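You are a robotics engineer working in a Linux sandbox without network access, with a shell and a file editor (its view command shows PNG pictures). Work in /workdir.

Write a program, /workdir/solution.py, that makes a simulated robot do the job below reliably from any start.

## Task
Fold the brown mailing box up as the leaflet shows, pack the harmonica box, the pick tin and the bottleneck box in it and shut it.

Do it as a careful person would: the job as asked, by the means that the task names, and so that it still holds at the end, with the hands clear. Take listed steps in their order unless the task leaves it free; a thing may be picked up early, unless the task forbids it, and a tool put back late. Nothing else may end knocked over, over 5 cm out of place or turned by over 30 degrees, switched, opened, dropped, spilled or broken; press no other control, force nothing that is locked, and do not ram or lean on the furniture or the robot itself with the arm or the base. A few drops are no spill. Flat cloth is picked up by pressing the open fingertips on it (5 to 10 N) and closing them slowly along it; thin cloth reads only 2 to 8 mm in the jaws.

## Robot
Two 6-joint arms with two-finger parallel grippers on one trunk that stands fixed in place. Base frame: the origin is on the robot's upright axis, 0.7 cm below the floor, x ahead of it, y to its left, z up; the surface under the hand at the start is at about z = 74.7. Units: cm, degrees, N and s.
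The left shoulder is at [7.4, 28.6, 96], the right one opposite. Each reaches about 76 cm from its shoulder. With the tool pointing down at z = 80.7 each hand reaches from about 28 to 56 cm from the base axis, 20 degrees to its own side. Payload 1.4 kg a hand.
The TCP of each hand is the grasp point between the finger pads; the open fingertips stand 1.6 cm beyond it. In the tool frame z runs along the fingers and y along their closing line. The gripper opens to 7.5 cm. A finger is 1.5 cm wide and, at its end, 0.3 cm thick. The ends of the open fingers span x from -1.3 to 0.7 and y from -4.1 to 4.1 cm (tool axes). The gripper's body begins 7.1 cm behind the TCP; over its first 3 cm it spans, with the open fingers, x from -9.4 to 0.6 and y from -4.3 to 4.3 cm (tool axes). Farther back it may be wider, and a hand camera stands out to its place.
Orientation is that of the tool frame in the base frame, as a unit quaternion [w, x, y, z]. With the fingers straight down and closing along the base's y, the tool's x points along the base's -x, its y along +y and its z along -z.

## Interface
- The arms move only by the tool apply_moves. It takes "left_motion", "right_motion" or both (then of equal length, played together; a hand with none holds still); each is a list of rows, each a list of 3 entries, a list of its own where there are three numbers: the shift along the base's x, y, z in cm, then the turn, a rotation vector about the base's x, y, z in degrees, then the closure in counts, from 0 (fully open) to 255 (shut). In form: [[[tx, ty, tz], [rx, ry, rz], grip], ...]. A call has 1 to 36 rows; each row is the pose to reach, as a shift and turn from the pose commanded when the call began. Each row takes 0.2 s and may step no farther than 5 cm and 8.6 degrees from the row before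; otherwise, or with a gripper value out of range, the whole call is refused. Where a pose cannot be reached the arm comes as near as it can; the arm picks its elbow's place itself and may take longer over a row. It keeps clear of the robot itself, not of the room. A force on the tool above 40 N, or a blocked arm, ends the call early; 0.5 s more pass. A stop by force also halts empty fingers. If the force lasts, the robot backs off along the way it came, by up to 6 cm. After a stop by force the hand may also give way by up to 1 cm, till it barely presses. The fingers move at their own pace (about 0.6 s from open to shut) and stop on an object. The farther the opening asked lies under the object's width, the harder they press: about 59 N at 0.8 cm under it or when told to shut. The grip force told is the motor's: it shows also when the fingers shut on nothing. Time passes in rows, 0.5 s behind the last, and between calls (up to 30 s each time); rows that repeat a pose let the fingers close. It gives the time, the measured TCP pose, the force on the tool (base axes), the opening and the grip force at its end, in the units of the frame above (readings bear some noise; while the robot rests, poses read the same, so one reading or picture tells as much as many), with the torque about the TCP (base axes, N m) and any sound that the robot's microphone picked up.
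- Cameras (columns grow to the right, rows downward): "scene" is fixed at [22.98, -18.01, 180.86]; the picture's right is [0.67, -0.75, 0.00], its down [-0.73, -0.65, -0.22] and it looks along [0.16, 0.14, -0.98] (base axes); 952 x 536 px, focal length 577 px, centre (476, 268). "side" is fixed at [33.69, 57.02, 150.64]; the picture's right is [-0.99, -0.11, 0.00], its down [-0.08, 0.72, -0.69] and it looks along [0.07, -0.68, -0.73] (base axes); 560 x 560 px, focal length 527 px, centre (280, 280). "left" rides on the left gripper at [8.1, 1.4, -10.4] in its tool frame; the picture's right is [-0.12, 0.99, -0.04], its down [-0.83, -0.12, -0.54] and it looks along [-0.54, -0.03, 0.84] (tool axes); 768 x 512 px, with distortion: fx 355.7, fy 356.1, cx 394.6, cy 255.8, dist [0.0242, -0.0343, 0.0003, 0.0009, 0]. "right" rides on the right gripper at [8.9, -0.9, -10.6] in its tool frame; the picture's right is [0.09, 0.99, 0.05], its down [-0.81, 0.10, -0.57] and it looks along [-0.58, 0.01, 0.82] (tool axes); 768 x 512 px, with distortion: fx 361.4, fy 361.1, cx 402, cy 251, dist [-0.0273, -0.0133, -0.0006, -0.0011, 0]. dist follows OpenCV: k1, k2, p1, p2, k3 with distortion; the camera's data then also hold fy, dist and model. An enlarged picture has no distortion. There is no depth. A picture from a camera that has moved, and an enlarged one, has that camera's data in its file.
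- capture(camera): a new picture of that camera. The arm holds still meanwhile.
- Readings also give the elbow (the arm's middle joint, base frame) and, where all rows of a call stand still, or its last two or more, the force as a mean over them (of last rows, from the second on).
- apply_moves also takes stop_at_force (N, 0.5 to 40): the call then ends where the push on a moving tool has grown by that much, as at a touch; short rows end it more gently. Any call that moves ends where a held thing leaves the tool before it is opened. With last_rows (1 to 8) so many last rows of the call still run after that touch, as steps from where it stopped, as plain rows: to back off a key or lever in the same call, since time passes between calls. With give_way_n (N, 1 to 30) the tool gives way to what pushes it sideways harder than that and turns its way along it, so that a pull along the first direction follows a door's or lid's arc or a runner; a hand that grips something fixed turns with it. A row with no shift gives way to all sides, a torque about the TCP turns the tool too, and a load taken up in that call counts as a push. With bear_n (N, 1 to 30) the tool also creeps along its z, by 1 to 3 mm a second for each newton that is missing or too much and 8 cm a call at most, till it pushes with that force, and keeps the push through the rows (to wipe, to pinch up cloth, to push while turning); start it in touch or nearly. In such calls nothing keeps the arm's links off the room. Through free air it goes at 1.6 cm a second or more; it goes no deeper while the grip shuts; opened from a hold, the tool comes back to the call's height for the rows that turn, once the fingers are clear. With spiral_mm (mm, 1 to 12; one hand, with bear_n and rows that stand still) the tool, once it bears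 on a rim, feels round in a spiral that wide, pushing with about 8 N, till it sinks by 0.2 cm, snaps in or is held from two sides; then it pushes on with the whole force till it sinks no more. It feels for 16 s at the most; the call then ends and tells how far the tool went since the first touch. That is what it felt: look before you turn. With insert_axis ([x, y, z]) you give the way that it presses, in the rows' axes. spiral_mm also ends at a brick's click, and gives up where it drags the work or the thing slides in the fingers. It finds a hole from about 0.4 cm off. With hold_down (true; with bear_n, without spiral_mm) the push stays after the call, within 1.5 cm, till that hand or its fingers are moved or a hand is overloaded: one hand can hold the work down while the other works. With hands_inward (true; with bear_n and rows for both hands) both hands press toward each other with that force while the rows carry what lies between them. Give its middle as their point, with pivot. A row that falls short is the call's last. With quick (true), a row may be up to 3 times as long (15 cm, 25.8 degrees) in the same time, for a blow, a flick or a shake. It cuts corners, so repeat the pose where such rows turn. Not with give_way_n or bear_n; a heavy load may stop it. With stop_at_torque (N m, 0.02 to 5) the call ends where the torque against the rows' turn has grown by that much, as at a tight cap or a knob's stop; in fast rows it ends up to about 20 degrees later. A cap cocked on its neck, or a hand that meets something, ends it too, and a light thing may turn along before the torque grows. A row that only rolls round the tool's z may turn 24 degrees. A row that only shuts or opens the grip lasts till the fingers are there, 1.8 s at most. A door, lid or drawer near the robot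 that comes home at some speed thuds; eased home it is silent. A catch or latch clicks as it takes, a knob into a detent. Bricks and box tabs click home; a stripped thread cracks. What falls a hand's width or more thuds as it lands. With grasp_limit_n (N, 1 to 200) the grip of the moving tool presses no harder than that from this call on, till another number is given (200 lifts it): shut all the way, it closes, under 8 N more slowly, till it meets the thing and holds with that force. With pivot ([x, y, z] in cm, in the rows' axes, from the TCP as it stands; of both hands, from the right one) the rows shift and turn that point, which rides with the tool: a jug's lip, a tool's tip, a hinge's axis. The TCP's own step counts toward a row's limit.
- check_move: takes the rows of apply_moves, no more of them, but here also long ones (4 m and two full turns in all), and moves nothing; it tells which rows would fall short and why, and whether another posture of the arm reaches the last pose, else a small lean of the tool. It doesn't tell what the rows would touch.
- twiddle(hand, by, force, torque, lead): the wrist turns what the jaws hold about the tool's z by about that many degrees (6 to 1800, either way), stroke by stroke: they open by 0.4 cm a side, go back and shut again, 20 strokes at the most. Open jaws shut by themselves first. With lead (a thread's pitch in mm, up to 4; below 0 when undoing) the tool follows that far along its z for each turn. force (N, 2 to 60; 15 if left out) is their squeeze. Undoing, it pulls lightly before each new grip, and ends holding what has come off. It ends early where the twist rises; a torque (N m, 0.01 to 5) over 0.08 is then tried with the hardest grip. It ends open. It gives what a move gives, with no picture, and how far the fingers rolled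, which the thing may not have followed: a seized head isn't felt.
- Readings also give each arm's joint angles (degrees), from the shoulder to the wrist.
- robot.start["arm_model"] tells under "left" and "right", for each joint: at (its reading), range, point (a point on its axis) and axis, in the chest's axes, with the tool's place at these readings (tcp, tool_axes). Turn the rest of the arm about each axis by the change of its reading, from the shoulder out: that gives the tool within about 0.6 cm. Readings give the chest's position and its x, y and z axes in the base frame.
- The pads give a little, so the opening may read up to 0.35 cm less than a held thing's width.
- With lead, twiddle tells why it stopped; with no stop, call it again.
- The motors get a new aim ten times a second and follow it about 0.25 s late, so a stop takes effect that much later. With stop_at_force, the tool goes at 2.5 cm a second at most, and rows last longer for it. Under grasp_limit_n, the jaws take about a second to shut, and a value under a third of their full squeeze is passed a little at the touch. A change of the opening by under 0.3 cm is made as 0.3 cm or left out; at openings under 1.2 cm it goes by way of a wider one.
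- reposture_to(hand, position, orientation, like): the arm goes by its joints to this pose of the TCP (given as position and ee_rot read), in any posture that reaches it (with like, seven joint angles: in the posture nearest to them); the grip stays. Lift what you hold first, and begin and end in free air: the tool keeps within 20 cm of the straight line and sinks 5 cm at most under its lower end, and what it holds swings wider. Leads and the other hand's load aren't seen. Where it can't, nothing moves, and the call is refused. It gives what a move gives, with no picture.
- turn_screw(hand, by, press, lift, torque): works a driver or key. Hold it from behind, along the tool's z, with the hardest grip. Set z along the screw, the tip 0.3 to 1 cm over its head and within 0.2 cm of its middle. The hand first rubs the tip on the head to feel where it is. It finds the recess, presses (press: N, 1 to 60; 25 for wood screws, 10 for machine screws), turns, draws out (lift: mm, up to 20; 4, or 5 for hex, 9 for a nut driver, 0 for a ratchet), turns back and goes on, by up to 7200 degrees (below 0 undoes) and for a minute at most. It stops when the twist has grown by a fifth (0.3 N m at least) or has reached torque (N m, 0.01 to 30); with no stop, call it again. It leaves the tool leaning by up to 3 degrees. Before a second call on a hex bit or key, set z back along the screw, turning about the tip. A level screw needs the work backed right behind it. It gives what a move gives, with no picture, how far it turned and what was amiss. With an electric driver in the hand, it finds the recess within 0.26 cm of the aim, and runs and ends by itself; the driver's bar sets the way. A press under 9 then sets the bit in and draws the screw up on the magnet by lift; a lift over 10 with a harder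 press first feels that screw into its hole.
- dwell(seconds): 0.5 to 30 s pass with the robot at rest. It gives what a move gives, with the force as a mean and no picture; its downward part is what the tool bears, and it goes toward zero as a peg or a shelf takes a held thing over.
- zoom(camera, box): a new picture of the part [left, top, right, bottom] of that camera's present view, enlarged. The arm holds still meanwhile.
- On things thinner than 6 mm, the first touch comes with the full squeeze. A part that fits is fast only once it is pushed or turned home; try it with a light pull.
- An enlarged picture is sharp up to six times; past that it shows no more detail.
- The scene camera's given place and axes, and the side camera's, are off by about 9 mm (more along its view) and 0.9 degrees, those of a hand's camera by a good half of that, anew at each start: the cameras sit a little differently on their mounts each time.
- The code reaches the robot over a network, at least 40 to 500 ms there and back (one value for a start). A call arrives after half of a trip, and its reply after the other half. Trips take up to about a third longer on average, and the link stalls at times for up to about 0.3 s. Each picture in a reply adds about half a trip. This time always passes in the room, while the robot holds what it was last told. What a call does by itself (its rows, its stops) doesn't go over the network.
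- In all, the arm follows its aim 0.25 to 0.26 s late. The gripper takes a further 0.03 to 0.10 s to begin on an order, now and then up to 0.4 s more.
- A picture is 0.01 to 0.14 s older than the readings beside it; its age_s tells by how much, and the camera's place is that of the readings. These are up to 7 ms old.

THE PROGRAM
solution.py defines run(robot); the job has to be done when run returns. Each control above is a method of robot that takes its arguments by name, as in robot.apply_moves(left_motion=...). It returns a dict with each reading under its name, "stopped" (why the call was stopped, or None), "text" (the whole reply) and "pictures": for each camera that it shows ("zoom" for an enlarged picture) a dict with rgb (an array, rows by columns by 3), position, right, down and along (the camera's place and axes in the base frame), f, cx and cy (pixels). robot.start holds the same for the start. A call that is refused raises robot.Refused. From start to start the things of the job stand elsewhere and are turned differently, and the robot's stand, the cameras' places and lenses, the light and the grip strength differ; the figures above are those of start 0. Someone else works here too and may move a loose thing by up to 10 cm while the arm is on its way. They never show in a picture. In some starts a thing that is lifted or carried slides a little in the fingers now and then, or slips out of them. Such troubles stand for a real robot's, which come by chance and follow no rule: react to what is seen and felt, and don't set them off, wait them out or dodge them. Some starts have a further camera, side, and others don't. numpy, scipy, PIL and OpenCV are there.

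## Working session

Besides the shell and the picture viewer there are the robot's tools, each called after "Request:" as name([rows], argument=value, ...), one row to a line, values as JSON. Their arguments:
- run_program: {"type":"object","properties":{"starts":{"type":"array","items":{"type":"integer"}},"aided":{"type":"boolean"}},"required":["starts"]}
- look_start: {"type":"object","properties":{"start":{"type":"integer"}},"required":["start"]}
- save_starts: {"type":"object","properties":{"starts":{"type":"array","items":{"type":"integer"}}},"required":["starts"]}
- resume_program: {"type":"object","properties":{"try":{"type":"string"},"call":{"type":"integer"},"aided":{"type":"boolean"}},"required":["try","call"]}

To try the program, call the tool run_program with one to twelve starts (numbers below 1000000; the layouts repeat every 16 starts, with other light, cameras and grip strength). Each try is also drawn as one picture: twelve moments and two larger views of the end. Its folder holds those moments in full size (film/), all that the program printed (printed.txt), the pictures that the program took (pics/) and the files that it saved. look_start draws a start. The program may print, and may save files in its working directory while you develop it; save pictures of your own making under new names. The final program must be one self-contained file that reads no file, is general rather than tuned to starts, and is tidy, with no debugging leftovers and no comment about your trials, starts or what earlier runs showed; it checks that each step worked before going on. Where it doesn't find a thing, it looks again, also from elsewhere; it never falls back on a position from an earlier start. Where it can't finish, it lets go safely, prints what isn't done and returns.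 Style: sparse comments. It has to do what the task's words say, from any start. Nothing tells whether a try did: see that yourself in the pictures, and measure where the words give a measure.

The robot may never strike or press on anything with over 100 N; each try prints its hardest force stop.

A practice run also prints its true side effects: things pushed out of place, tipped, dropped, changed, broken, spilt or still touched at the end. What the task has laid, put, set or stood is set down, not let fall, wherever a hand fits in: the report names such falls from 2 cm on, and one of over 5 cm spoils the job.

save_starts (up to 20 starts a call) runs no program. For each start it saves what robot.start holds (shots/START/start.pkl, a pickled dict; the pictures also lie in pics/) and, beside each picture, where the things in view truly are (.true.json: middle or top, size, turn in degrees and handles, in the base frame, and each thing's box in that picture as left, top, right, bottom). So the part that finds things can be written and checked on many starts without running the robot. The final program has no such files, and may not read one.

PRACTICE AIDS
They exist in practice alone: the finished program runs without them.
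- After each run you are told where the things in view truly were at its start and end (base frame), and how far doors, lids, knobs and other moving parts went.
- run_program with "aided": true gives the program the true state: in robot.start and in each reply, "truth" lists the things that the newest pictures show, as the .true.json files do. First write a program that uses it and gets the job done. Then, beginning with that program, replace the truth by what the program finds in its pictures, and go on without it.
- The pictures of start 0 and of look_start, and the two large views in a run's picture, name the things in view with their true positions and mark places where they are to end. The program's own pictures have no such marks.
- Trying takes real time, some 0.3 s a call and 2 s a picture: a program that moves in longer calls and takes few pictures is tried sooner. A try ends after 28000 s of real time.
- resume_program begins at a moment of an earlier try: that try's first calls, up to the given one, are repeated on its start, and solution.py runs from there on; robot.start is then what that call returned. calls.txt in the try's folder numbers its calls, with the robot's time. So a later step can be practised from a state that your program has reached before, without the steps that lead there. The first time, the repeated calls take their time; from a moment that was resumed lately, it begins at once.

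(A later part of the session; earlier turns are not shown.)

Request:
run_program(starts=[0,1,2,3,5,6,9,10,12,13], aided=true)

```text
start 0: the program ran to its end; ended at 1100 s after 576 calls; force stops 0; side effects: none; picture: runs/083_start0/film.png
truly, at the start (base frame, cm): brown mailing box middle [34.9, 9.4, 74.8], turned 156.0 degrees; harmonica box middle [46.2, -37.3, 76.8], turned 163.0 degrees; brown mailing box inside top [34.8, 9.3, 75.0], turned 156.0 degrees; pick tin middle [47.4, -28.8, 76.6], turned -151.0 degrees; bottleneck box middle [53.7, -25.1, 77.2], turned 112.0 degrees; brown mailing box back wall middle [30.0, -1.2, 74.8], turned to -0.0 degrees (shut 90.0, open 0.0); brown mailing box right back ear middle [19.8, 3.4, 74.8], turned to 0.0 degrees (shut 90.0, open 0.0); teal band t-shirt middle [22.8, -57.7, 77.9], its own corners (two of the hem, then the upper outer ends) [[14.9, -57.2, 74.8], [22.2, -57.3, 74.8], [26.5, -68.1, 74.8], [18.3, -49.4, 74.8]], the middle of its top edge [30.8, -61.0, 75.2], 20% lying open; brown mailing box right side middle [24.7, 14.1, 74.8], turned to 0.0 degrees (shut 90.0, open 0.0); brown mailing box lid middle [25.4, -11.4, 74.8], turned to 0.0 degrees (shut 90.0, open 0.0); brown mailing box right lid wing middle [16.0, -7.5, 74.8], turned to 0.0 degrees (shut 90.0, open 0.0); brown mailing box left back ear middle [40.2, -5.8, 74.8], turned to 0.0 degrees (shut 90.0, open 0.0); brown mailing box left side middle [45.1, 4.8, 74.8], turned to 0.0 degrees (shut 90.0, open 0.0); brown mailing box front wall middle [39.7, 20.1, 74.8], turned to -0.0 degrees (shut 90.0, open 0.0); brown mailing box right front ear middle [29.5, 24.8, 74.8], turned to -0.0 degrees (shut 90.0,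 open 0.0); brown mailing box left lid wing middle [34.5, -16.0, 74.8], turned to 0.0 degrees (shut 90.0, open 0.0)
truly, at the end (base frame, cm): brown mailing box middle [38.1, 5.7, 74.8], turned 175.0 degrees; harmonica box middle [37.3, 1.5, 76.2], turned 175.0 degrees; brown mailing box inside top [38.1, 5.5, 75.0], turned 175.0 degrees; pick tin middle [34.1, 8.4, 76.0], turned -130.0 degrees; bottleneck box middle [41.1, 7.8, 76.6], turned -155.0 degrees; teal band t-shirt middle [22.8, -57.7, 77.9], its own corners (two of the hem, then the upper outer ends) [[14.9, -57.2, 74.8], [22.2, -57.3, 74.8], [26.5, -68.1, 74.8], [18.3, -49.4, 74.8]], the middle of its top edge [30.8, -61.0, 75.2], 20% lying open; folded teal t-shirt middle [52.1, -64.8, 77.6]; folded teal t-shirt middle [51.8, -64.0, 75.7]
truly, parts that move: brown mailing box back wall turns from 90 (shut) to 0 (open) degrees: -0 at the start, -2.6 to 90.6 on the way, 57.9 at the end; brown mailing box right back ear turns from 90 (shut) to 0 (open) degrees: 0 at the start, -11.1 to 150.9 on the way, 89 at the end; brown mailing box right side turns from 90 (shut) to 0 (open) degrees: 0 at the start, 0 to 139.9 on the way, 89 at the end; brown mailing box lid turns from 90 (shut) to 0 (open) degrees: 0 at the start, -1.3 to 86.8 on the way, 56.4 at the end; brown mailing box right lid wing turns from 90 (shut) to 0 (open) degrees: 0 at the start, 0 to 150.9 on the way, 89.8 at the end; brown mailing box left back ear turns from 90 (shut) to 0 (open) degrees: 0 at the start, -13.9 to 151.3 on the way, 88.3 at the end; brown mailing box left side turns from 90 (shut) to 0 (open) degrees: 0 at the start, 0 to 141.3 on the way, 89 at the end; brown mailing box front wall turns from 90 (shut) to 0 (open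) degrees: -0 at the start, -0 to 93.7 on the way, 89.5 at the end
Not done: shut the lid (no hand reaches).

start 1: the program ran to its end; ended at 574 s after 338 calls; force stops 0; side effects: none; picture: runs/083_start1/film.png
truly, at the start (base frame, cm): brown mailing box middle [27.0, 15.4, 73.3], turned 173.0 degrees; harmonica box middle [60.0, 7.0, 75.3], turned 164.0 degrees; brown mailing box inside top [27.0, 15.2, 73.5], turned 173.0 degrees; pick tin middle [57.8, -3.5, 75.2], turned -91.0 degrees; bottleneck box middle [52.2, -9.3, 75.6], turned 9.0 degrees; teal band t-shirt middle [32.1, -49.1, 76.3], its own corners (two of the hem, then the upper outer ends) [[24.3, -50.4, 73.3], [31.4, -48.8, 73.3], [38.2, -58.3, 73.3], [25.8, -42.1, 73.3]], the middle of its top edge [40.7, -50.3, 73.7], 20% lying open; brown mailing box left front ear middle [39.6, 25.6, 73.3], turned to -0.0 degrees (shut 90.0, open 0.0); brown mailing box front wall middle [28.5, 27.0, 73.3], turned to -0.0 degrees (shut 90.0, open 0.0); brown mailing box wall top middle [28.9, 29.9, 73.3], turned to -0.0 degrees (shut 90.0, open 0.0); brown mailing box left side middle [38.2, 13.9, 73.3], turned to 0.0 degrees (shut 90.0, open 0.0); brown mailing box inner wall middle [29.3, 32.7, 73.3], turned to 0.0 degrees (shut 90.0, open 0.0); brown mailing box right front ear middle [17.4, 28.4, 73.3], turned to -0.0 degrees (shut 90.0, open 0.0); folded teal t-shirt middle [59.8, -53.5, 76.1]; folded teal t-shirt middle [59.2, -52.8, 74.1]; brown mailing box left back ear middle [36.7, 2.4, 73.3], turned to 0.0 degrees (shut 90.0, open 0.0); brown mailing box right side middle [15.9, 16.8, 73.3], turned to 0.0 degrees (shut 90.0, open 0.0)
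truly, at the end (base frame, cm): brown mailing box middle [35.2, 3.6, 73.3], turned 173.0 degrees; harmonica box middle [60.3, 6.9, 75.3], turned 163.0 degrees; brown mailing box inside top [35.2, 3.4, 73.5], turned 173.0 degrees; pick tin middle [58.0, -3.6, 75.2], turned -91.0 degrees; bottleneck box middle [52.2, -9.2, 75.6], turned 8.0 degrees; teal band t-shirt middle [32.1, -49.1, 76.3], its own corners (two of the hem, then the upper outer ends) [[24.3, -50.4, 73.3], [31.4, -48.8, 73.3], [38.2, -58.3, 73.3], [25.8, -42.1, 73.3]], the middle of its top edge [40.7, -50.3, 73.7], 20% lying open; brown mailing box lid flap middle [31.3, -29.9, 73.3], turned to 0.1 degrees (shut 90.0, open 0.0)
truly, parts that move: brown mailing box left front ear turns from 90 (shut) to 0 (open) degrees: -0 at the start, -14.4 to 146.2 on the way, 83.9 at the end; brown mailing box front wall turns from 90 (shut) to 0 (open) degrees: -0 at the start, -0 to 106.1 on the way, 38.7 at the end; brown mailing box wall top turns from 90 (shut) to 0 (open) degrees: -0 at the start, -0 to 24.9 on the way, 10 at the end; brown mailing box left side turns from 90 (shut) to 0 (open) degrees: 0 at the start, 0 to 141.5 on the way, 67.9 at the end; brown mailing box inner wall turns from 90 (shut) to 0 (open) degrees: 0 at the start, 0 to 12.9 on the way, 1.3 at the end; brown mailing box right front ear turns from 90 (shut) to 0 (open) degrees: -0 at the start, -0.4 to 145.6 on the way, 84 at the end; brown mailing box left back ear turns from 90 (shut) to 0 (open) degrees: 0 at the start, -14.4 to 151.3 on the way, 89.3 at the end; brown mailing box right side turns from 90 (shut) to 0 (open) degrees: 0 at the start, 0 to 134.4 on the way, 64.1 at the end
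Not done: roll the front wall, fold up the back wall, fold the wings and the flap, pack the three things, shut the lid (the tabs have not clicked).

start 2: the program ran to its end; ended at 638 s after 312 calls; force stops 0; side effects: none; picture: runs/083_start2/film.png
truly, at the start (base frame, cm): brown mailing box middle [32.9, 20.6, 74.8], turned -165.0 degrees; harmonica box middle [59.7, 8.8, 76.8], turned 21.0 degrees; brown mailing box inside top [33.0, 20.4, 74.9], turned -165.0 degrees; pick tin middle [63.7, 0.7, 76.5], turned 126.0 degrees; bottleneck box middle [61.3, -7.8, 77.0], turned -57.0 degrees; brown mailing box front wall middle [30.0, 31.9, 74.8], turned to -0.0 degrees (shut 90.0, open 0.0); brown mailing box left side middle [43.8, 23.4, 74.8], turned to 0.0 degrees (shut 90.0, open 0.0); brown mailing box right lid wing middle [29.0, -4.5, 74.8], turned to 0.0 degrees (shut 90.0, open 0.0); brown mailing box right side middle [22.1, 17.8, 74.8], turned to 0.0 degrees (shut 90.0, open 0.0); brown mailing box back wall middle [35.9, 9.3, 74.8], turned to -0.0 degrees (shut 90.0, open 0.0); brown mailing box wall top middle [29.2, 34.7, 74.8], turned to -0.0 degrees (shut 90.0, open 0.0); brown mailing box left front ear middle [40.8, 34.8, 74.8], turned to -0.0 degrees (shut 90.0, open 0.0); brown mailing box right front ear middle [19.1, 29.1, 74.8], turned to -0.0 degrees (shut 90.0, open 0.0); brown mailing box inner wall middle [28.5, 37.5, 74.8], turned to 0.0 degrees (shut 90.0, open 0.0); brown mailing box left back ear middle [46.7, 12.1, 74.8], turned to 0.0 degrees (shut 90.0, open 0.0); brown mailing box lid middle [38.7, -1.6, 74.8], turned to 0.0 degrees (shut 90.0, open 0.0)
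truly, at the end (base frame, cm): brown mailing box middle [40.9, 12.2, 74.8], turned -172.0 degrees; harmonica box middle [59.7, 8.8, 76.8], turned 21.0 degrees; brown mailing box inside top [41.0, 12.1, 74.9], turned -172.0 degrees; pick tin middle [63.7, 0.7, 76.5], turned 126.0 degrees; bottleneck box middle [61.3, -7.8, 77.0], turned -57.0 degrees; teal band t-shirt middle [38.9, -41.6, 77.8], its own corners (two of the hem, then the upper outer ends) [[31.1, -43.0, 74.8], [38.1, -41.3, 74.8], [44.9, -50.8, 74.7], [32.5, -34.6, 74.7]], the middle of its top edge [47.4, -42.8, 75.1], 20% lying open; brown mailing box right front ear middle [34.0, 20.2, 77.4], turned to 89.6 degrees (shut 90.0, open 0.0); brown mailing box wall top middle [39.7, 21.0, 80.0], turned to 80.0 degrees (shut 90.0, open 0.0)
truly, parts that move: brown mailing box front wall turns from 90 (shut) to 0 (open) degrees: -0 at the start, -0 to 93.6 on the way, 89.5 at the end; brown mailing box left side turns from 90 (shut) to 0 (open) degrees: 0 at the start, 0 to 144.2 on the way, 88.7 at the end; brown mailing box right lid wing turns from 90 (shut) to 0 (open) degrees: 0 at the start, 0 to 0.6 on the way, 0.6 at the end; brown mailing box right side turns from 90 (shut) to 0 (open) degrees: 0 at the start, 0 to 137.3 on the way, 88.7 at the end; brown mailing box back wall turns from 90 (shut) to 0 (open) degrees: -0 at the start, -2.5 to 53.8 on the way, 20.6 at the end; brown mailing box wall top turns from 90 (shut) to 0 (open) degrees: -0 at the start, -0 to 98.2 on the way, 80 at the end; brown mailing box left front ear turns from 90 (shut) to 0 (open) degrees: -0 at the start, -22.4 to 131.5 on the way, 89.6 at the end; brown mailing box right front ear turns from 90 (shut) to 0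 (open) degrees: -0 at the start, -5.6 to 130.3 on the way, 89.6 at the end
Not done: fold up the back wall, fold the wings and the flap, pack the three things, shut the lid (the back stays at 18 degrees).

start 3: the program ran to its end; ended at 888 s after 472 calls; force stops 0; side effects: none; picture: runs/083_start3/film.png
truly, at the start (base frame, cm): brown mailing box middle [27.4, 21.3, 73.4], turned -179.0 degrees; harmonica box middle [50.4, -8.1, 75.3], turned 7.0 degrees; brown mailing box inside top [27.4, 21.1, 73.6], turned -179.0 degrees; pick tin middle [50.8, 0.4, 75.4], turned 170.0 degrees; bottleneck box middle [52.4, 7.9, 75.6], turned 130.0 degrees; brown mailing box left front ear middle [38.4, 33.2, 73.4], turned to -0.0 degrees (shut 90.0, open 0.0); teal band t-shirt middle [27.7, -44.7, 76.4], its own corners (two of the hem, then the upper outer ends) [[19.8, -45.3, 73.4], [27.0, -44.3, 73.4], [32.8, -54.4, 73.4], [22.0, -37.1, 73.4]], the middle of its top edge [36.1, -46.7, 73.8], 20% lying open; brown mailing box left side middle [38.6, 21.4, 73.4], turned to 0.0 degrees (shut 90.0, open 0.0); brown mailing box front wall middle [27.2, 33.0, 73.4], turned to -0.0 degrees (shut 90.0, open 0.0); brown mailing box wall top middle [27.2, 35.9, 73.4], turned to -0.0 degrees (shut 90.0, open 0.0); brown mailing box inner wall middle [27.1, 38.7, 73.4], turned to 0.0 degrees (shut 90.0, open 0.0); brown mailing box left back ear middle [38.7, 9.7, 73.4], turned to 0.0 degrees (shut 90.0, open 0.0); brown mailing box back wall middle [27.5, 9.5, 73.4], turned to -0.0 degrees (shut 90.0, open 0.0); brown mailing box right front ear middle [16.0, 32.9, 73.4], turned to -0.0 degrees (shut 90.0, open 0.0); brown mailing box right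 side middle [16.1, 21.1, 73.4], turned to 0.0 degrees (shut 90.0, open 0.0); folded teal t-shirt middle [53.8, -47.1, 76.2]
truly, at the end (base frame, cm): brown mailing box middle [38.0, 14.6, 73.4], turned 161.0 degrees; harmonica box middle [50.8, -8.9, 75.3], turned 0.0 degrees; brown mailing box inside top [38.0, 14.4, 73.6], turned 161.0 degrees; pick tin middle [52.3, -0.6, 75.4], turned 163.0 degrees; bottleneck box middle [54.7, 6.6, 75.6], turned 123.0 degrees; teal band t-shirt middle [27.7, -44.7, 76.4], its own corners (two of the hem, then the upper outer ends) [[19.8, -45.3, 73.4], [27.0, -44.3, 73.4], [32.8, -54.4, 73.4], [22.0, -37.1, 73.4]], the middle of its top edge [36.1, -46.7, 73.8], 20% lying open; folded teal t-shirt middle [53.8, -47.1, 76.2]; folded teal t-shirt middle [53.6, -46.3, 74.2]; brown mailing box lid flap middle [29.1, -11.9, 87.7], turned to 54.8 degrees (shut 90.0, open 0.0)
truly, parts that move: brown mailing box left front ear turns from 90 (shut) to 0 (open) degrees: -0 at the start, -18 to 131 on the way, 89.6 at the end; brown mailing box left side turns from 90 (shut) to 0 (open) degrees: 0 at the start, 0 to 142.6 on the way, 88.8 at the end; brown mailing box front wall turns from 90 (shut) to 0 (open) degrees: -0 at the start, -0 to 93.6 on the way, 89.5 at the end; brown mailing box wall top turns from 90 (shut) to 0 (open) degrees: -0 at the start, -0 to 97.8 on the way, 79.9 at the end; brown mailing box inner wall turns from 90 (shut) to 0 (open) degrees: 0 at the start, 0 to 107.5 on the way, 99.2 at the end; brown mailing box left back ear turns from 90 (shut) to 0 (open) degrees: 0 at the start, -18 to 151.6 on the way, 89.3 at the end; brown mailing box back wall turns from 90 (shut) to 0 (open) degrees: -0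 at the start, -2.5 to 50.5 on the way, 33.9 at the end; brown mailing box right front ear turns from 90 (shut) to 0 (open) degrees: -0 at the start, -8 to 131.3 on the way, 89.6 at the end
Not done: fold the wings and the flap, pack the three things, shut the lid (the wing- stays at 1 degrees).

start 5: the program ran to its end; ended at 1047 s after 559 calls; force stops 0; side effects: none; picture: runs/083_start5/film.png
truly, at the start (base frame, cm): brown mailing box middle [45.8, 26.3, 73.3], turned 28.0 degrees; harmonica box middle [64.6, 2.2, 75.2], turned 137.0 degrees; brown mailing box inside top [45.8, 26.5, 73.5], turned 28.0 degrees; pick tin middle [61.9, -6.6, 75.1], turned -110.0 degrees; bottleneck box middle [54.8, -8.4, 75.6], turned 73.0 degrees; brown mailing box left side middle [36.0, 21.0, 73.3], turned to 0.0 degrees (shut 90.0, open 0.0); brown mailing box left back ear middle [30.5, 31.3, 73.3], turned to 0.0 degrees (shut 90.0, open 0.0); brown mailing box left front ear middle [41.5, 10.7, 73.3], turned to -0.0 degrees (shut 90.0, open 0.0); brown mailing box back wall middle [40.3, 36.7, 73.3], turned to -0.0 degrees (shut 90.0, open 0.0); brown mailing box front wall middle [51.4, 16.0, 73.3], turned to -0.0 degrees (shut 90.0, open 0.0); brown mailing box left lid wing middle [25.9, 42.0, 73.3], turned to 0.0 degrees (shut 90.0, open 0.0); brown mailing box wall top middle [52.7, 13.5, 73.3], turned to -0.0 degrees (shut 90.0, open 0.0); brown mailing box inner wall middle [54.1, 10.9, 73.3], turned to -0.0 degrees (shut 90.0, open 0.0); brown mailing box lid middle [35.0, 46.6, 73.3], turned to 0.0 degrees (shut 90.0, open 0.0); brown mailing box right side middle [55.7, 31.6, 73.3], turned to 0.0 degrees (shut 90.0, open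 0.0); order board middle [60.1, -4.6, 73.6], turned -41.0 degrees
truly, at the end (base frame, cm): brown mailing box middle [40.3, -4.4, 73.3], turned -2.0 degrees; harmonica box middle [40.4, 0.1, 74.6], turned 177.0 degrees; pick tin middle [36.0, -6.4, 74.5], turned -20.0 degrees; bottleneck box middle [43.0, -6.9, 75.0], turned 87.0 degrees; teal band t-shirt middle [44.8, -38.9, 76.3], its own corners (two of the hem, then the upper outer ends) [[37.0, -40.1, 73.3], [44.1, -38.6, 73.3], [50.6, -48.3, 73.3], [38.7, -31.7, 73.3]], the middle of its top edge [53.4, -40.5, 73.7], 20% lying open
truly, parts that move: brown mailing box left side turns from 90 (shut) to 0 (open) degrees: 0 at the start, 0 to 139 on the way, 89.6 at the end; brown mailing box left back ear turns from 90 (shut) to 0 (open) degrees: 0 at the start, -9.1 to 151.1 on the way, 89.8 at the end; brown mailing box left front ear turns from 90 (shut) to 0 (open) degrees: -0 at the start, -9.1 to 130.8 on the way, 89.6 at the end; brown mailing box back wall turns from 90 (shut) to 0 (open) degrees: -0 at the start, -2.5 to 90.5 on the way, 87.7 at the end; brown mailing box front wall turns from 90 (shut) to 0 (open) degrees: -0 at the start, -0 to 93.5 on the way, 89.5 at the end; brown mailing box left lid wing turns from 90 (shut) to 0 (open) degrees: 0 at the start, 0 to 154.1 on the way, 91.2 at the end; brown mailing box wall top turns from 90 (shut) to 0 (open) degrees: -0 at the start, -0 to 97.6 on the way, 80.4 at the end; brown mailing box inner wall turns from 90 (shut) to 0 (open) degrees: -0 at the start, -0 to 106.9 on the way, 98.8 at the end

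start 6: the program ran to its end; ended at 525 s after 300 calls; force stops 1, the hardest at 40 N; side effects: none; picture: runs/083_start6/film.png
truly, at the start (base frame, cm): brown mailing box middle [41.5, 11.0, 75.0], turned 147.0 degrees; harmonica box middle [71.6, -26.1, 77.0], turned -93.0 degrees; brown mailing box inside top [41.4, 10.8, 75.1], turned 147.0 degrees; pick tin middle [65.5, -30.9, 76.9], turned -159.0 degrees; bottleneck box middle [57.6, -28.3, 77.2], turned -118.0 degrees; teal band t-shirt middle [32.2, -49.1, 78.0], its own corners (two of the hem, then the upper outer ends) [[24.3, -48.6, 75.0], [31.6, -48.7, 75.0], [36.0, -59.5, 74.9], [27.7, -40.8, 74.9]], the middle of its top edge [40.3, -52.3, 75.3], 20% lying open; brown mailing box right back ear middle [25.8, 7.4, 75.0], turned to 0.0 degrees (shut 90.0, open 0.0); brown mailing box back wall middle [35.1, 1.2, 75.0], turned to -0.0 degrees (shut 90.0, open 0.0); brown mailing box right lid wing middle [20.2, -2.8, 75.0], turned to 0.0 degrees (shut 90.0, open 0.0); brown mailing box right side middle [32.2, 17.2, 75.0], turned to 0.0 degrees (shut 90.0, open 0.0); brown mailing box lid middle [28.9, -8.2, 75.0], turned to -0.0 degrees (shut 90.0, open 0.0); brown mailing box left back ear middle [44.5, -4.9, 75.0], turned to 0.0 degrees (shut 90.0, open 0.0); brown mailing box left lid wing middle [37.2, -14.1, 75.0], turned to 0.0 degrees (shut 90.0, open 0.0); brown mailing box right front ear middle [38.6, 27.0, 75.0], turned to -0.0 degrees (shut 90.0, open 0.0); brown mailing box lid flap middle [23.0, -17.1, 75.0], turned to 0.0 degrees (shut 90.0, open 0.0); brown mailing box left side middle [50.9, 4.8, 75.0], turned to -0.0 degrees (shut 90.0, open 0.0)
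truly, at the end (base frame, cm): brown mailing box middle [37.7, 3.1, 75.0], turned 179.0 degrees; harmonica box middle [71.6, -26.1, 77.0], turned -93.0 degrees; brown mailing box inside top [37.7, 2.9, 75.1], turned 179.0 degrees; pick tin middle [65.5, -30.9, 76.9], turned -159.0 degrees; bottleneck box middle [57.6, -28.3, 77.2], turned -118.0 degrees; teal band t-shirt middle [32.2, -49.1, 78.0], its own corners (two of the hem, then the upper outer ends) [[24.3, -48.6, 75.0], [31.6, -48.7, 75.0], [36.0, -59.5, 74.9], [27.7, -40.8, 74.9]], the middle of its top edge [40.3, -52.3, 75.3], 20% lying open; brown mailing box lid flap middle [37.2, -30.6, 75.0], turned to 0.1 degrees (shut 90.0, open 0.0); brown mailing box right lid wing middle [27.2, -20.0, 75.0], turned to 0.0 degrees (shut 90.0, open 0.0)
truly, parts that move: brown mailing box right back ear turns from 90 (shut) to 0 (open) degrees: 0 at the start, -20.6 to 151.1 on the way, 89.8 at the end; brown mailing box back wall turns from 90 (shut) to 0 (open) degrees: -0 at the start, -2.4 to 0.3 on the way, -0 at the end; brown mailing box right lid wing turns from 90 (shut) to 0 (open) degrees: 0 at the start, 0 to 0 on the way, 0 at the end; brown mailing box right side turns from 90 (shut) to 0 (open) degrees: 0 at the start, 0 to 143.5 on the way, 88.3 at the end; brown mailing box lid turns from 90 (shut) to 0 (open) degrees: -0 at the start, -0.1 to 1 on the way, 0.1 at the end; brown mailing box left back ear turns from 90 (shut) to 0 (open) degrees: 0 at the start, -22.7 to 151.8 on the way, 89.2 at the end; brown mailing box left lid wing turns from 90 (shut) to 0 (open) degrees: 0 at the start, 0 to 0 on the way, 0 at the end; brown mailing box right front ear turns from 90 (shut) to 0 (open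) degrees: -0 at the start, -20.6 to 131 on the way, 89.6 at the end
Not done: roll the front wall, fold up the back wall, fold the wings and the flap, pack the three things, shut the lid (the tabs have not clicked).

start 9: the program ran to its end; ended at 1025 s after 500 calls; force stops 0; side effects: none; picture: runs/083_start9/film.png
truly, at the start (base frame, cm): brown mailing box middle [39.7, 15.1, 75.1], turned -166.0 degrees; harmonica box middle [67.7, 13.6, 77.0], turned -152.0 degrees; brown mailing box inside top [39.7, 15.0, 75.2], turned -166.0 degrees; pick tin middle [67.9, 7.5, 77.0], turned -119.0 degrees; bottleneck box middle [65.2, -0.6, 77.2], turned -57.0 degrees; teal band t-shirt middle [43.2, -45.3, 78.1], its own corners (two of the hem, then the upper outer ends) [[35.3, -46.0, 75.1], [42.5, -45.0, 75.0], [48.4, -55.1, 75.0], [37.5, -37.8, 75.0]], the middle of its top edge [51.6, -47.4, 75.4], 20% lying open; brown mailing box front wall middle [36.9, 26.5, 75.1], turned to -0.0 degrees (shut 90.0, open 0.0); brown mailing box right front ear middle [26.0, 23.9, 75.1], turned to -0.0 degrees (shut 90.0, open 0.0); brown mailing box wall top middle [36.2, 29.3, 75.1], turned to -0.0 degrees (shut 90.0, open 0.0); brown mailing box inner wall middle [35.6, 32.1, 75.1], turned to 0.0 degrees (shut 90.0, open 0.0); brown mailing box right side middle [28.8, 12.5, 75.1], turned to 0.0 degrees (shut 90.0, open 0.0); brown mailing box left front ear middle [47.8, 29.2, 75.1], turned to -0.0 degrees (shut 90.0, open 0.0); brown mailing box left side middle [50.6, 17.8, 75.1], turned to 0.0 degrees (shut 90.0, open 0.0); brown mailing box back wall middle [42.5, 3.7, 75.1], turned to -0.0 degrees (shut 90.0, open 0.0); brown mailing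 box right back ear middle [31.6, 1.1, 75.1], turned to 0.0 degrees (shut 90.0, open 0.0); brown mailing box lid flap middle [47.7, -17.6, 75.1], turned to 0.0 degrees (shut 90.0, open 0.0)
truly, at the end (base frame, cm): brown mailing box middle [44.3, 6.1, 75.1], turned 177.0 degrees; harmonica box middle [67.7, 13.6, 77.0], turned -152.0 degrees; brown mailing box inside top [44.3, 6.0, 75.2], turned 177.0 degrees; pick tin middle [67.9, 7.5, 77.0], turned -119.0 degrees; bottleneck box middle [38.8, 9.4, 78.6], turned -99.0 degrees; teal band t-shirt middle [43.4, -44.5, 77.5], its own corners (two of the hem, then the upper outer ends) [[35.3, -46.1, 75.1], [42.5, -45.0, 75.0], [48.4, -55.0, 75.0], [37.5, -37.8, 75.0]], the middle of its top edge [51.6, -47.4, 75.4], 20% lying open; brown mailing box lid flap middle [43.1, -21.9, 89.4], turned to 55.4 degrees (shut 90.0, open 0.0)
truly, parts that move: brown mailing box front wall turns from 90 (shut) to 0 (open) degrees: -0 at the start, -0 to 93 on the way, 89.5 at the end; brown mailing box right front ear turns from 90 (shut) to 0 (open) degrees: -0 at the start, -12.1 to 131.8 on the way, 89.6 at the end; brown mailing box wall top turns from 90 (shut) to 0 (open) degrees: -0 at the start, -0 to 97.6 on the way, 80 at the end; brown mailing box inner wall turns from 90 (shut) to 0 (open) degrees: 0 at the start, 0 to 110.1 on the way, 99.1 at the end; brown mailing box right side turns from 90 (shut) to 0 (open) degrees: 0 at the start, 0 to 140.4 on the way, 88.8 at the end; brown mailing box left front ear turns from 90 (shut) to 0 (open) degrees: -0 at the start, -27.9 to 131.7 on the way, 89.6 at the end; brown mailing box left side turns from 90 (shut) to 0 (open) degrees: 0 at the start, 0 to 146.7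 on the way, 89.9 at the end; brown mailing box back wall turns from 90 (shut) to 0 (open) degrees: -0 at the start, -2.5 to 87.9 on the way, 34 at the end
Not done: pack the three things, shut the lid (the bottleneck box is not to be seen).

start 10: the program ran to its end; ended at 769 s after 451 calls; force stops 0; side effects: none; picture: runs/083_start10/film.png
truly, at the start (base frame, cm): brown mailing box middle [38.5, 14.1, 74.4], turned 164.0 degrees; harmonica box middle [59.8, -23.0, 76.4], turned -25.0 degrees; brown mailing box inside top [38.5, 14.0, 74.6], turned 164.0 degrees; pick tin middle [61.7, -15.2, 76.3], turned 22.0 degrees; bottleneck box middle [68.2, -9.4, 76.6], turned 163.0 degrees; brown mailing box right side middle [27.7, 17.2, 74.4], turned to 0.0 degrees (shut 90.0, open 0.0); brown mailing box right back ear middle [24.6, 5.9, 74.4], turned to 0.0 degrees (shut 90.0, open 0.0); brown mailing box back wall middle [35.4, 2.8, 74.4], turned to -0.0 degrees (shut 90.0, open 0.0); brown mailing box lid flap middle [29.5, -18.3, 74.4], turned to 0.0 degrees (shut 90.0, open 0.0); brown mailing box right front ear middle [30.9, 28.5, 74.4], turned to -0.0 degrees (shut 90.0, open 0.0); brown mailing box front wall middle [41.7, 25.4, 74.4], turned to -0.0 degrees (shut 90.0, open 0.0); brown mailing box lid middle [32.4, -7.9, 74.4], turned to 0.0 degrees (shut 90.0, open 0.0); brown mailing box left side middle [49.3, 11.1, 74.4], turned to 0.0 degrees (shut 90.0, open 0.0); brown mailing box right lid wing middle [22.4, -5.5, 74.4], turned to 0.0 degrees (shut 90.0, open 0.0); brown mailing box wall top middle [42.4, 28.2, 74.4], turned to -0.0 degrees (shut 90.0, open 0.0); brown mailing box left back ear middle [46.2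, -0.1, 74.4], turned to 0.0 degrees (shut 90.0, open 0.0)
truly, at the end (base frame, cm): brown mailing box middle [38.4, 4.9, 74.4], turned 177.0 degrees; harmonica box middle [59.8, -23.0, 76.4], turned -25.0 degrees; brown mailing box inside top [38.4, 4.7, 74.6], turned 177.0 degrees; pick tin middle [61.7, -15.2, 76.3], turned 22.0 degrees; bottleneck box middle [68.2, -9.4, 76.6], turned 163.0 degrees; teal band t-shirt middle [30.7, -48.8, 77.4], its own corners (two of the hem, then the upper outer ends) [[22.8, -48.4, 74.4], [30.1, -48.4, 74.4], [34.4, -59.2, 74.4], [26.2, -40.6, 74.4]], the middle of its top edge [38.8, -52.1, 74.8], 20% lying open; brown mailing box lid flap middle [36.9, -23.0, 88.9], turned to 55.4 degrees (shut 90.0, open 0.0); brown mailing box right lid wing middle [27.1, -15.5, 82.2], turned to 0.5 degrees (shut 90.0, open 0.0)
truly, parts that move: brown mailing box right side turns from 90 (shut) to 0 (open) degrees: 0 at the start, 0 to 139.5 on the way, 88.6 at the end; brown mailing box right back ear turns from 90 (shut) to 0 (open) degrees: 0 at the start, -10.2 to 151.4 on the way, 89.1 at the end; brown mailing box back wall turns from 90 (shut) to 0 (open) degrees: -0 at the start, -2.5 to 88.2 on the way, 34.3 at the end; brown mailing box lid flap turns from 90 (shut) to 0 (open) degrees: 0 at the start, 0 to 107.4 on the way, 55.4 at the end; brown mailing box right front ear turns from 90 (shut) to 0 (open) degrees: -0 at the start, -10.2 to 130.8 on the way, 89.9 at the end; brown mailing box front wall turns from 90 (shut) to 0 (open) degrees: -0 at the start, -0 to 93.1 on the way, 89.5 at the end; brown mailing box lid turns from 90 (shut) to 0 (open) degrees: 0 at the start, -1 to 10.9 on the way, -0 at the end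; brown mailing box left side turns from 90 (shut) to 0 (open) degrees: 0 at the start, 0 to 145.4 on the way, 88.7 at the end
Not done: fold the wings and the flap, pack the three things, shut the lid (the wing- stays at 0 degrees).

start 12: the program ran to its end; ended at 931 s after 535 calls; force stops 0; side effects: none; picture: runs/083_start12/film.png
truly, at the start (base frame, cm): brown mailing box middle [48.3, 5.5, 73.2], turned 9.0 degrees; harmonica box middle [74.6, -37.8, 75.2], turned 9.0 degrees; brown mailing box inside top [48.3, 5.7, 73.3], turned 9.0 degrees; pick tin middle [71.1, -30.6, 75.1], turned 124.0 degrees; bottleneck box middle [70.8, -21.1, 75.6], turned 47.0 degrees; brown mailing box left side middle [37.2, 3.7, 73.2], turned to 0.0 degrees (shut 90.0, open 0.0); brown mailing box left back ear middle [35.3, 15.2, 73.2], turned to 0.0 degrees (shut 90.0, open 0.0); teal band t-shirt middle [38.6, -56.1, 76.2], its own corners (two of the hem, then the upper outer ends) [[30.7, -55.9, 73.2], [38.0, -55.7, 73.2], [42.7, -66.4, 73.1], [33.8, -48.0, 73.1]], the middle of its top edge [46.8, -59.1, 73.5], 20% lying open; brown mailing box left front ear middle [39.1, -7.9, 73.2], turned to -0.0 degrees (shut 90.0, open 0.0); brown mailing box back wall middle [46.4, 17.1, 73.2], turned to -0.0 degrees (shut 90.0, open 0.0); brown mailing box left lid wing middle [34.5, 26.8, 73.2], turned to 0.0 degrees (shut 90.0, open 0.0); brown mailing box front wall middle [50.2, -6.1, 73.2], turned to -0.0 degrees (shut 90.0, open 0.0); brown mailing box wall top middle [50.6, -8.9, 73.2], turned to -0.0 degrees (shut 90.0, open 0.0); brown mailing box inner wall middle [51.1, -11.7, 73.2], turned to -0.0 degrees (shut 90.0, open 0.0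); brown mailing box lid middle [44.6, 28.1, 73.2], turned to 0.0 degrees (shut 90.0, open 0.0); brown mailing box right side middle [59.3, 7.3, 73.2], turned to 0.0 degrees (shut 90.0, open 0.0)
truly, at the end (base frame, cm): brown mailing box middle [41.6, -5.2, 73.2], turned -1.0 degrees; harmonica box middle [42.4, -1.1, 74.5], turned -1.0 degrees; brown mailing box inside top [41.6, -5.1, 73.3], turned -1.0 degrees; pick tin middle [37.4, -7.5, 74.4], turned -146.0 degrees; bottleneck box middle [44.1, -8.2, 74.9], turned -1.0 degrees; teal band t-shirt middle [38.6, -56.1, 76.2], its own corners (two of the hem, then the upper outer ends) [[30.7, -55.9, 73.2], [38.0, -55.7, 73.2], [42.7, -66.4, 73.1], [33.8, -48.0, 73.1]], the middle of its top edge [46.8, -59.1, 73.5], 20% lying open
truly, parts that move: brown mailing box left side turns from 90 (shut) to 0 (open) degrees: 0 at the start, 0 to 139.9 on the way, 89.6 at the end; brown mailing box left back ear turns from 90 (shut) to 0 (open) degrees: 0 at the start, -11 to 151 on the way, 89.7 at the end; brown mailing box left front ear turns from 90 (shut) to 0 (open) degrees: -0 at the start, -11.1 to 130.5 on the way, 89.6 at the end; brown mailing box back wall turns from 90 (shut) to 0 (open) degrees: -0 at the start, -2.5 to 90.5 on the way, 87.7 at the end; brown mailing box left lid wing turns from 90 (shut) to 0 (open) degrees: 0 at the start, 0 to 153.2 on the way, 90.6 at the end; brown mailing box front wall turns from 90 (shut) to 0 (open) degrees: -0 at the start, -0 to 93.5 on the way, 89.5 at the end; brown mailing box wall top turns from 90 (shut) to 0 (open) degrees: -0 at the start, -0 to 98 on the way, 80.2 at the end; brown mailing box inner wall turns from 90 (shut) to 0 (open) degrees: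 -0 at the start, -0 to 107 on the way, 99 at the end

start 13: the program ran to its end; ended at 736 s after 404 calls; force stops 0; side effects: none; picture: runs/083_start13/film.png
truly, at the start (base frame, cm): brown mailing box middle [41.3, 11.0, 74.8], turned 160.0 degrees; harmonica box middle [72.6, -12.1, 76.9], turned 165.0 degrees; brown mailing box inside top [41.2, 10.8, 75.0], turned 160.0 degrees; pick tin middle [74.0, -19.9, 76.6], turned -129.0 degrees; bottleneck box middle [74.0, -28.2, 77.1], turned -24.0 degrees; brown mailing box right side middle [30.8, 14.9, 74.8], turned to -0.0 degrees (shut 90.0, open 0.0); brown mailing box right back ear middle [26.7, 4.0, 74.8], turned to 0.0 degrees (shut 90.0, open 0.0); brown mailing box back wall middle [37.2, 0.0, 74.8], turned to -0.0 degrees (shut 90.0, open 0.0); brown mailing box right front ear middle [34.9, 25.9, 74.8], turned to -0.0 degrees (shut 90.0, open 0.0); brown mailing box right lid wing middle [23.6, -7.3, 74.8], turned to 0.0 degrees (shut 90.0, open 0.0); brown mailing box front wall middle [45.4, 22.0, 74.8], turned to -0.0 degrees (shut 90.0, open 0.0); brown mailing box lid middle [33.3, -10.5, 74.8], turned to -0.0 degrees (shut 90.0, open 0.0); teal band t-shirt middle [44.1, -51.4, 77.9], its own corners (two of the hem, then the upper outer ends) [[36.2, -52.2, 74.8], [43.4, -51.0, 74.8], [49.5, -61.0, 74.8], [38.2, -44.0, 74.8]], the middle of its top edge [52.6, -53.2, 75.2], 20% lying open; brown mailing box left side middle [51.8, 7.1, 74.8], turned to -0.0 degrees (shut 90.0, open 0.0); brown mailing box left back ear middle [47.7, -3.9, 74.8], turned to 0.0 degrees (shut 90.0, open 0.0); brown mailing box wall top middle [46.4, 24.7, 74.8], turned to -0.0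 degrees (shut 90.0, open 0.0)
truly, at the end (base frame, cm): brown mailing box middle [40.6, 7.2, 74.8], turned 178.0 degrees; harmonica box middle [72.6, -12.1, 76.9], turned 165.0 degrees; brown mailing box inside top [40.6, 7.0, 75.0], turned 178.0 degrees; pick tin middle [74.0, -19.9, 76.6], turned -129.0 degrees; bottleneck box middle [74.0, -28.2, 77.1], turned -24.0 degrees; teal band t-shirt middle [44.1, -51.4, 77.9], its own corners (two of the hem, then the upper outer ends) [[36.2, -52.2, 74.8], [43.4, -51.0, 74.8], [49.5, -61.0, 74.8], [38.2, -44.0, 74.8]], the middle of its top edge [52.6, -53.2, 75.2], 20% lying open; brown mailing box lid flap middle [39.7, -22.3, 88.4], turned to 0.1 degrees (shut 90.0, open 0.0)
truly, parts that move: brown mailing box right side turns from 90 (shut) to 0 (open) degrees: -0 at the start, -0 to 141 on the way, 88.6 at the end; brown mailing box right back ear turns from 90 (shut) to 0 (open) degrees: 0 at the start, -13.4 to 150.8 on the way, 88.8 at the end; brown mailing box back wall turns from 90 (shut) to 0 (open) degrees: -0 at the start, -2.4 to 90 on the way, 34.6 at the end; brown mailing box right front ear turns from 90 (shut) to 0 (open) degrees: -0 at the start, -13.4 to 131 on the way, 89.9 at the end; brown mailing box right lid wing turns from 90 (shut) to 0 (open) degrees: 0 at the start, 0 to 0.7 on the way, 0.7 at the end; brown mailing box front wall turns from 90 (shut) to 0 (open) degrees: -0 at the start, -0 to 93.3 on the way, 89.5 at the end; brown mailing box lid turns from 90 (shut) to 0 (open) degrees: -0 at the start, -3.5 to 9.7 on the way, -0.1 at the end; brown mailing box left side turns from 90 (shut) to 0 (open) degrees: -0 at the start, -0 to 141.6 on the way, 88.7 at the end
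Not done: fold the wings and the flap, pack the three things, shut the lid (the flap stays at 0 degrees).
```

```bash
cd /workdir && wc -l src/*.py && cat lg ll && ./lg 083_start13 170
```

```text
   186 src/arm.py
   121 src/base.py
    90 src/belief.py
   128 src/devlib.py
   139 src/devrig.py
   249 src/find.py
   415 src/job.py
   167 src/model.py
   295 src/pack.py
   242 src/plan.py
   162 src/rig.py
   121 src/view.py
  2315 total
#!/bin/bash
cd /workdir; if [ -n "$1" ]; then d=$(ls -d runs/$1 runs/$1* 2>/dev/null | head -1); else d=$(ls -dt runs/* | head -1); fi; echo $d; sed -n "/${3:-.}/,\$p" $d/log.txt | sed -E 's/ [FB]E[+-]=(-[0-9]+\(-?[0-9]\)|(89|90)\((7[6-9]|8[0-9])\))//g; s/ERR\((([+-]0\.[0-9]|[+-]1\.[0-3]) ){2}[+-]0\.[0-6] [+-][0-2]\) ?//; s/break_crease/bc/; s/fold_ear //' | grep -v '^MARK' | cut -c1-${2:-150}
#!/bin/bash
cd /workdir; d=$(ls -d runs/$1 runs/$1* 2>/dev/null | head -1); awk -F'[][]' -v a=$2 -v b=$3 '$2>=a && $2<=b' $d/long.txt | sed -E 's/\] [a-z_]+( [^:]*)?: /] /; s/ERR\([^)]*\) //' | cut -c1-${4:-140}
runs/083_start13
cameras scene
   [28] spot pick sc [ 74.4 -19.2  76.1] err [0.4 0.7 0.6]  
   [29] spot harm sc [ 73.2 -11.7  76.1] err [0.6 0.4 0.6] +2 
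   [30] spot bott sc [ 74.4 -27.6  76.1] err [0.4 0.6 0.6] +2 
[42] bc S+: box 41.4 10.9 159 S+=14
[57] stand_up S+: box 42.9 12.3 158 S+=64
[69] overbend S+: S+=84
[80] carry 40,6,179: box 40.1 5.9 178 
[91] bc S-: S-=17
[104] stand_up S-: S-=64
[116] overbend S-: S-=84
[131] FE+: FE+=78
[143] FE-: FE-=78
[147] BE+: 
[160] BE+: S+=84(79) BE+=90
[172] carry 38,3,180: box 37.9 3.2 180 
[187] BE-: BE-=90
[202] lift_front: S-=81 F=25
   !! [223] roll_front stopped in row 1 (left hand): the held thing left the tool; the commanded pose is now the measured one
   !! [230] roll_front heard: click, click
[236] roll_front: S-=89 S+=89(96) FE-=90 FE+=90 F=90 T=80 I=99
[250] lift_back: S+=89(99) B=21
[253] carry 40,6,180: box 39.9 5.7 179 tilt1 S+=89(99)
[264] raise_back: S+=89(99)
[275] raise_back: S+=89(99) B=12 L=-4
[279] carry 40,9,181: box 40.5 7.5 179 tilt2 S+=89(98)
[283] raise_back: S-=89(94) S+=89(98)
[292] raise_back: S+=89(98) B=39 L=-0
[297] lay_lid: box 40.7 7.2 178 tilt47 S-=89(96) S+=89(98) B=47
[308] bc FL: S+=89(99)
[319] bc FL: S+=89(99)
[330] bc FL: S+=89(99)
[341] bc FL: S+=89(99)
[352] bc FL: S+=89(100)
[363] bc FL: S+=89(102)
[374] bc FL: S+=89(102)
[385] bc FL: S+=89(101)
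[396] bc FL: S+=89(101)
TROUBLE fold_wings Trouble('the flap stays at 0 degrees')
```

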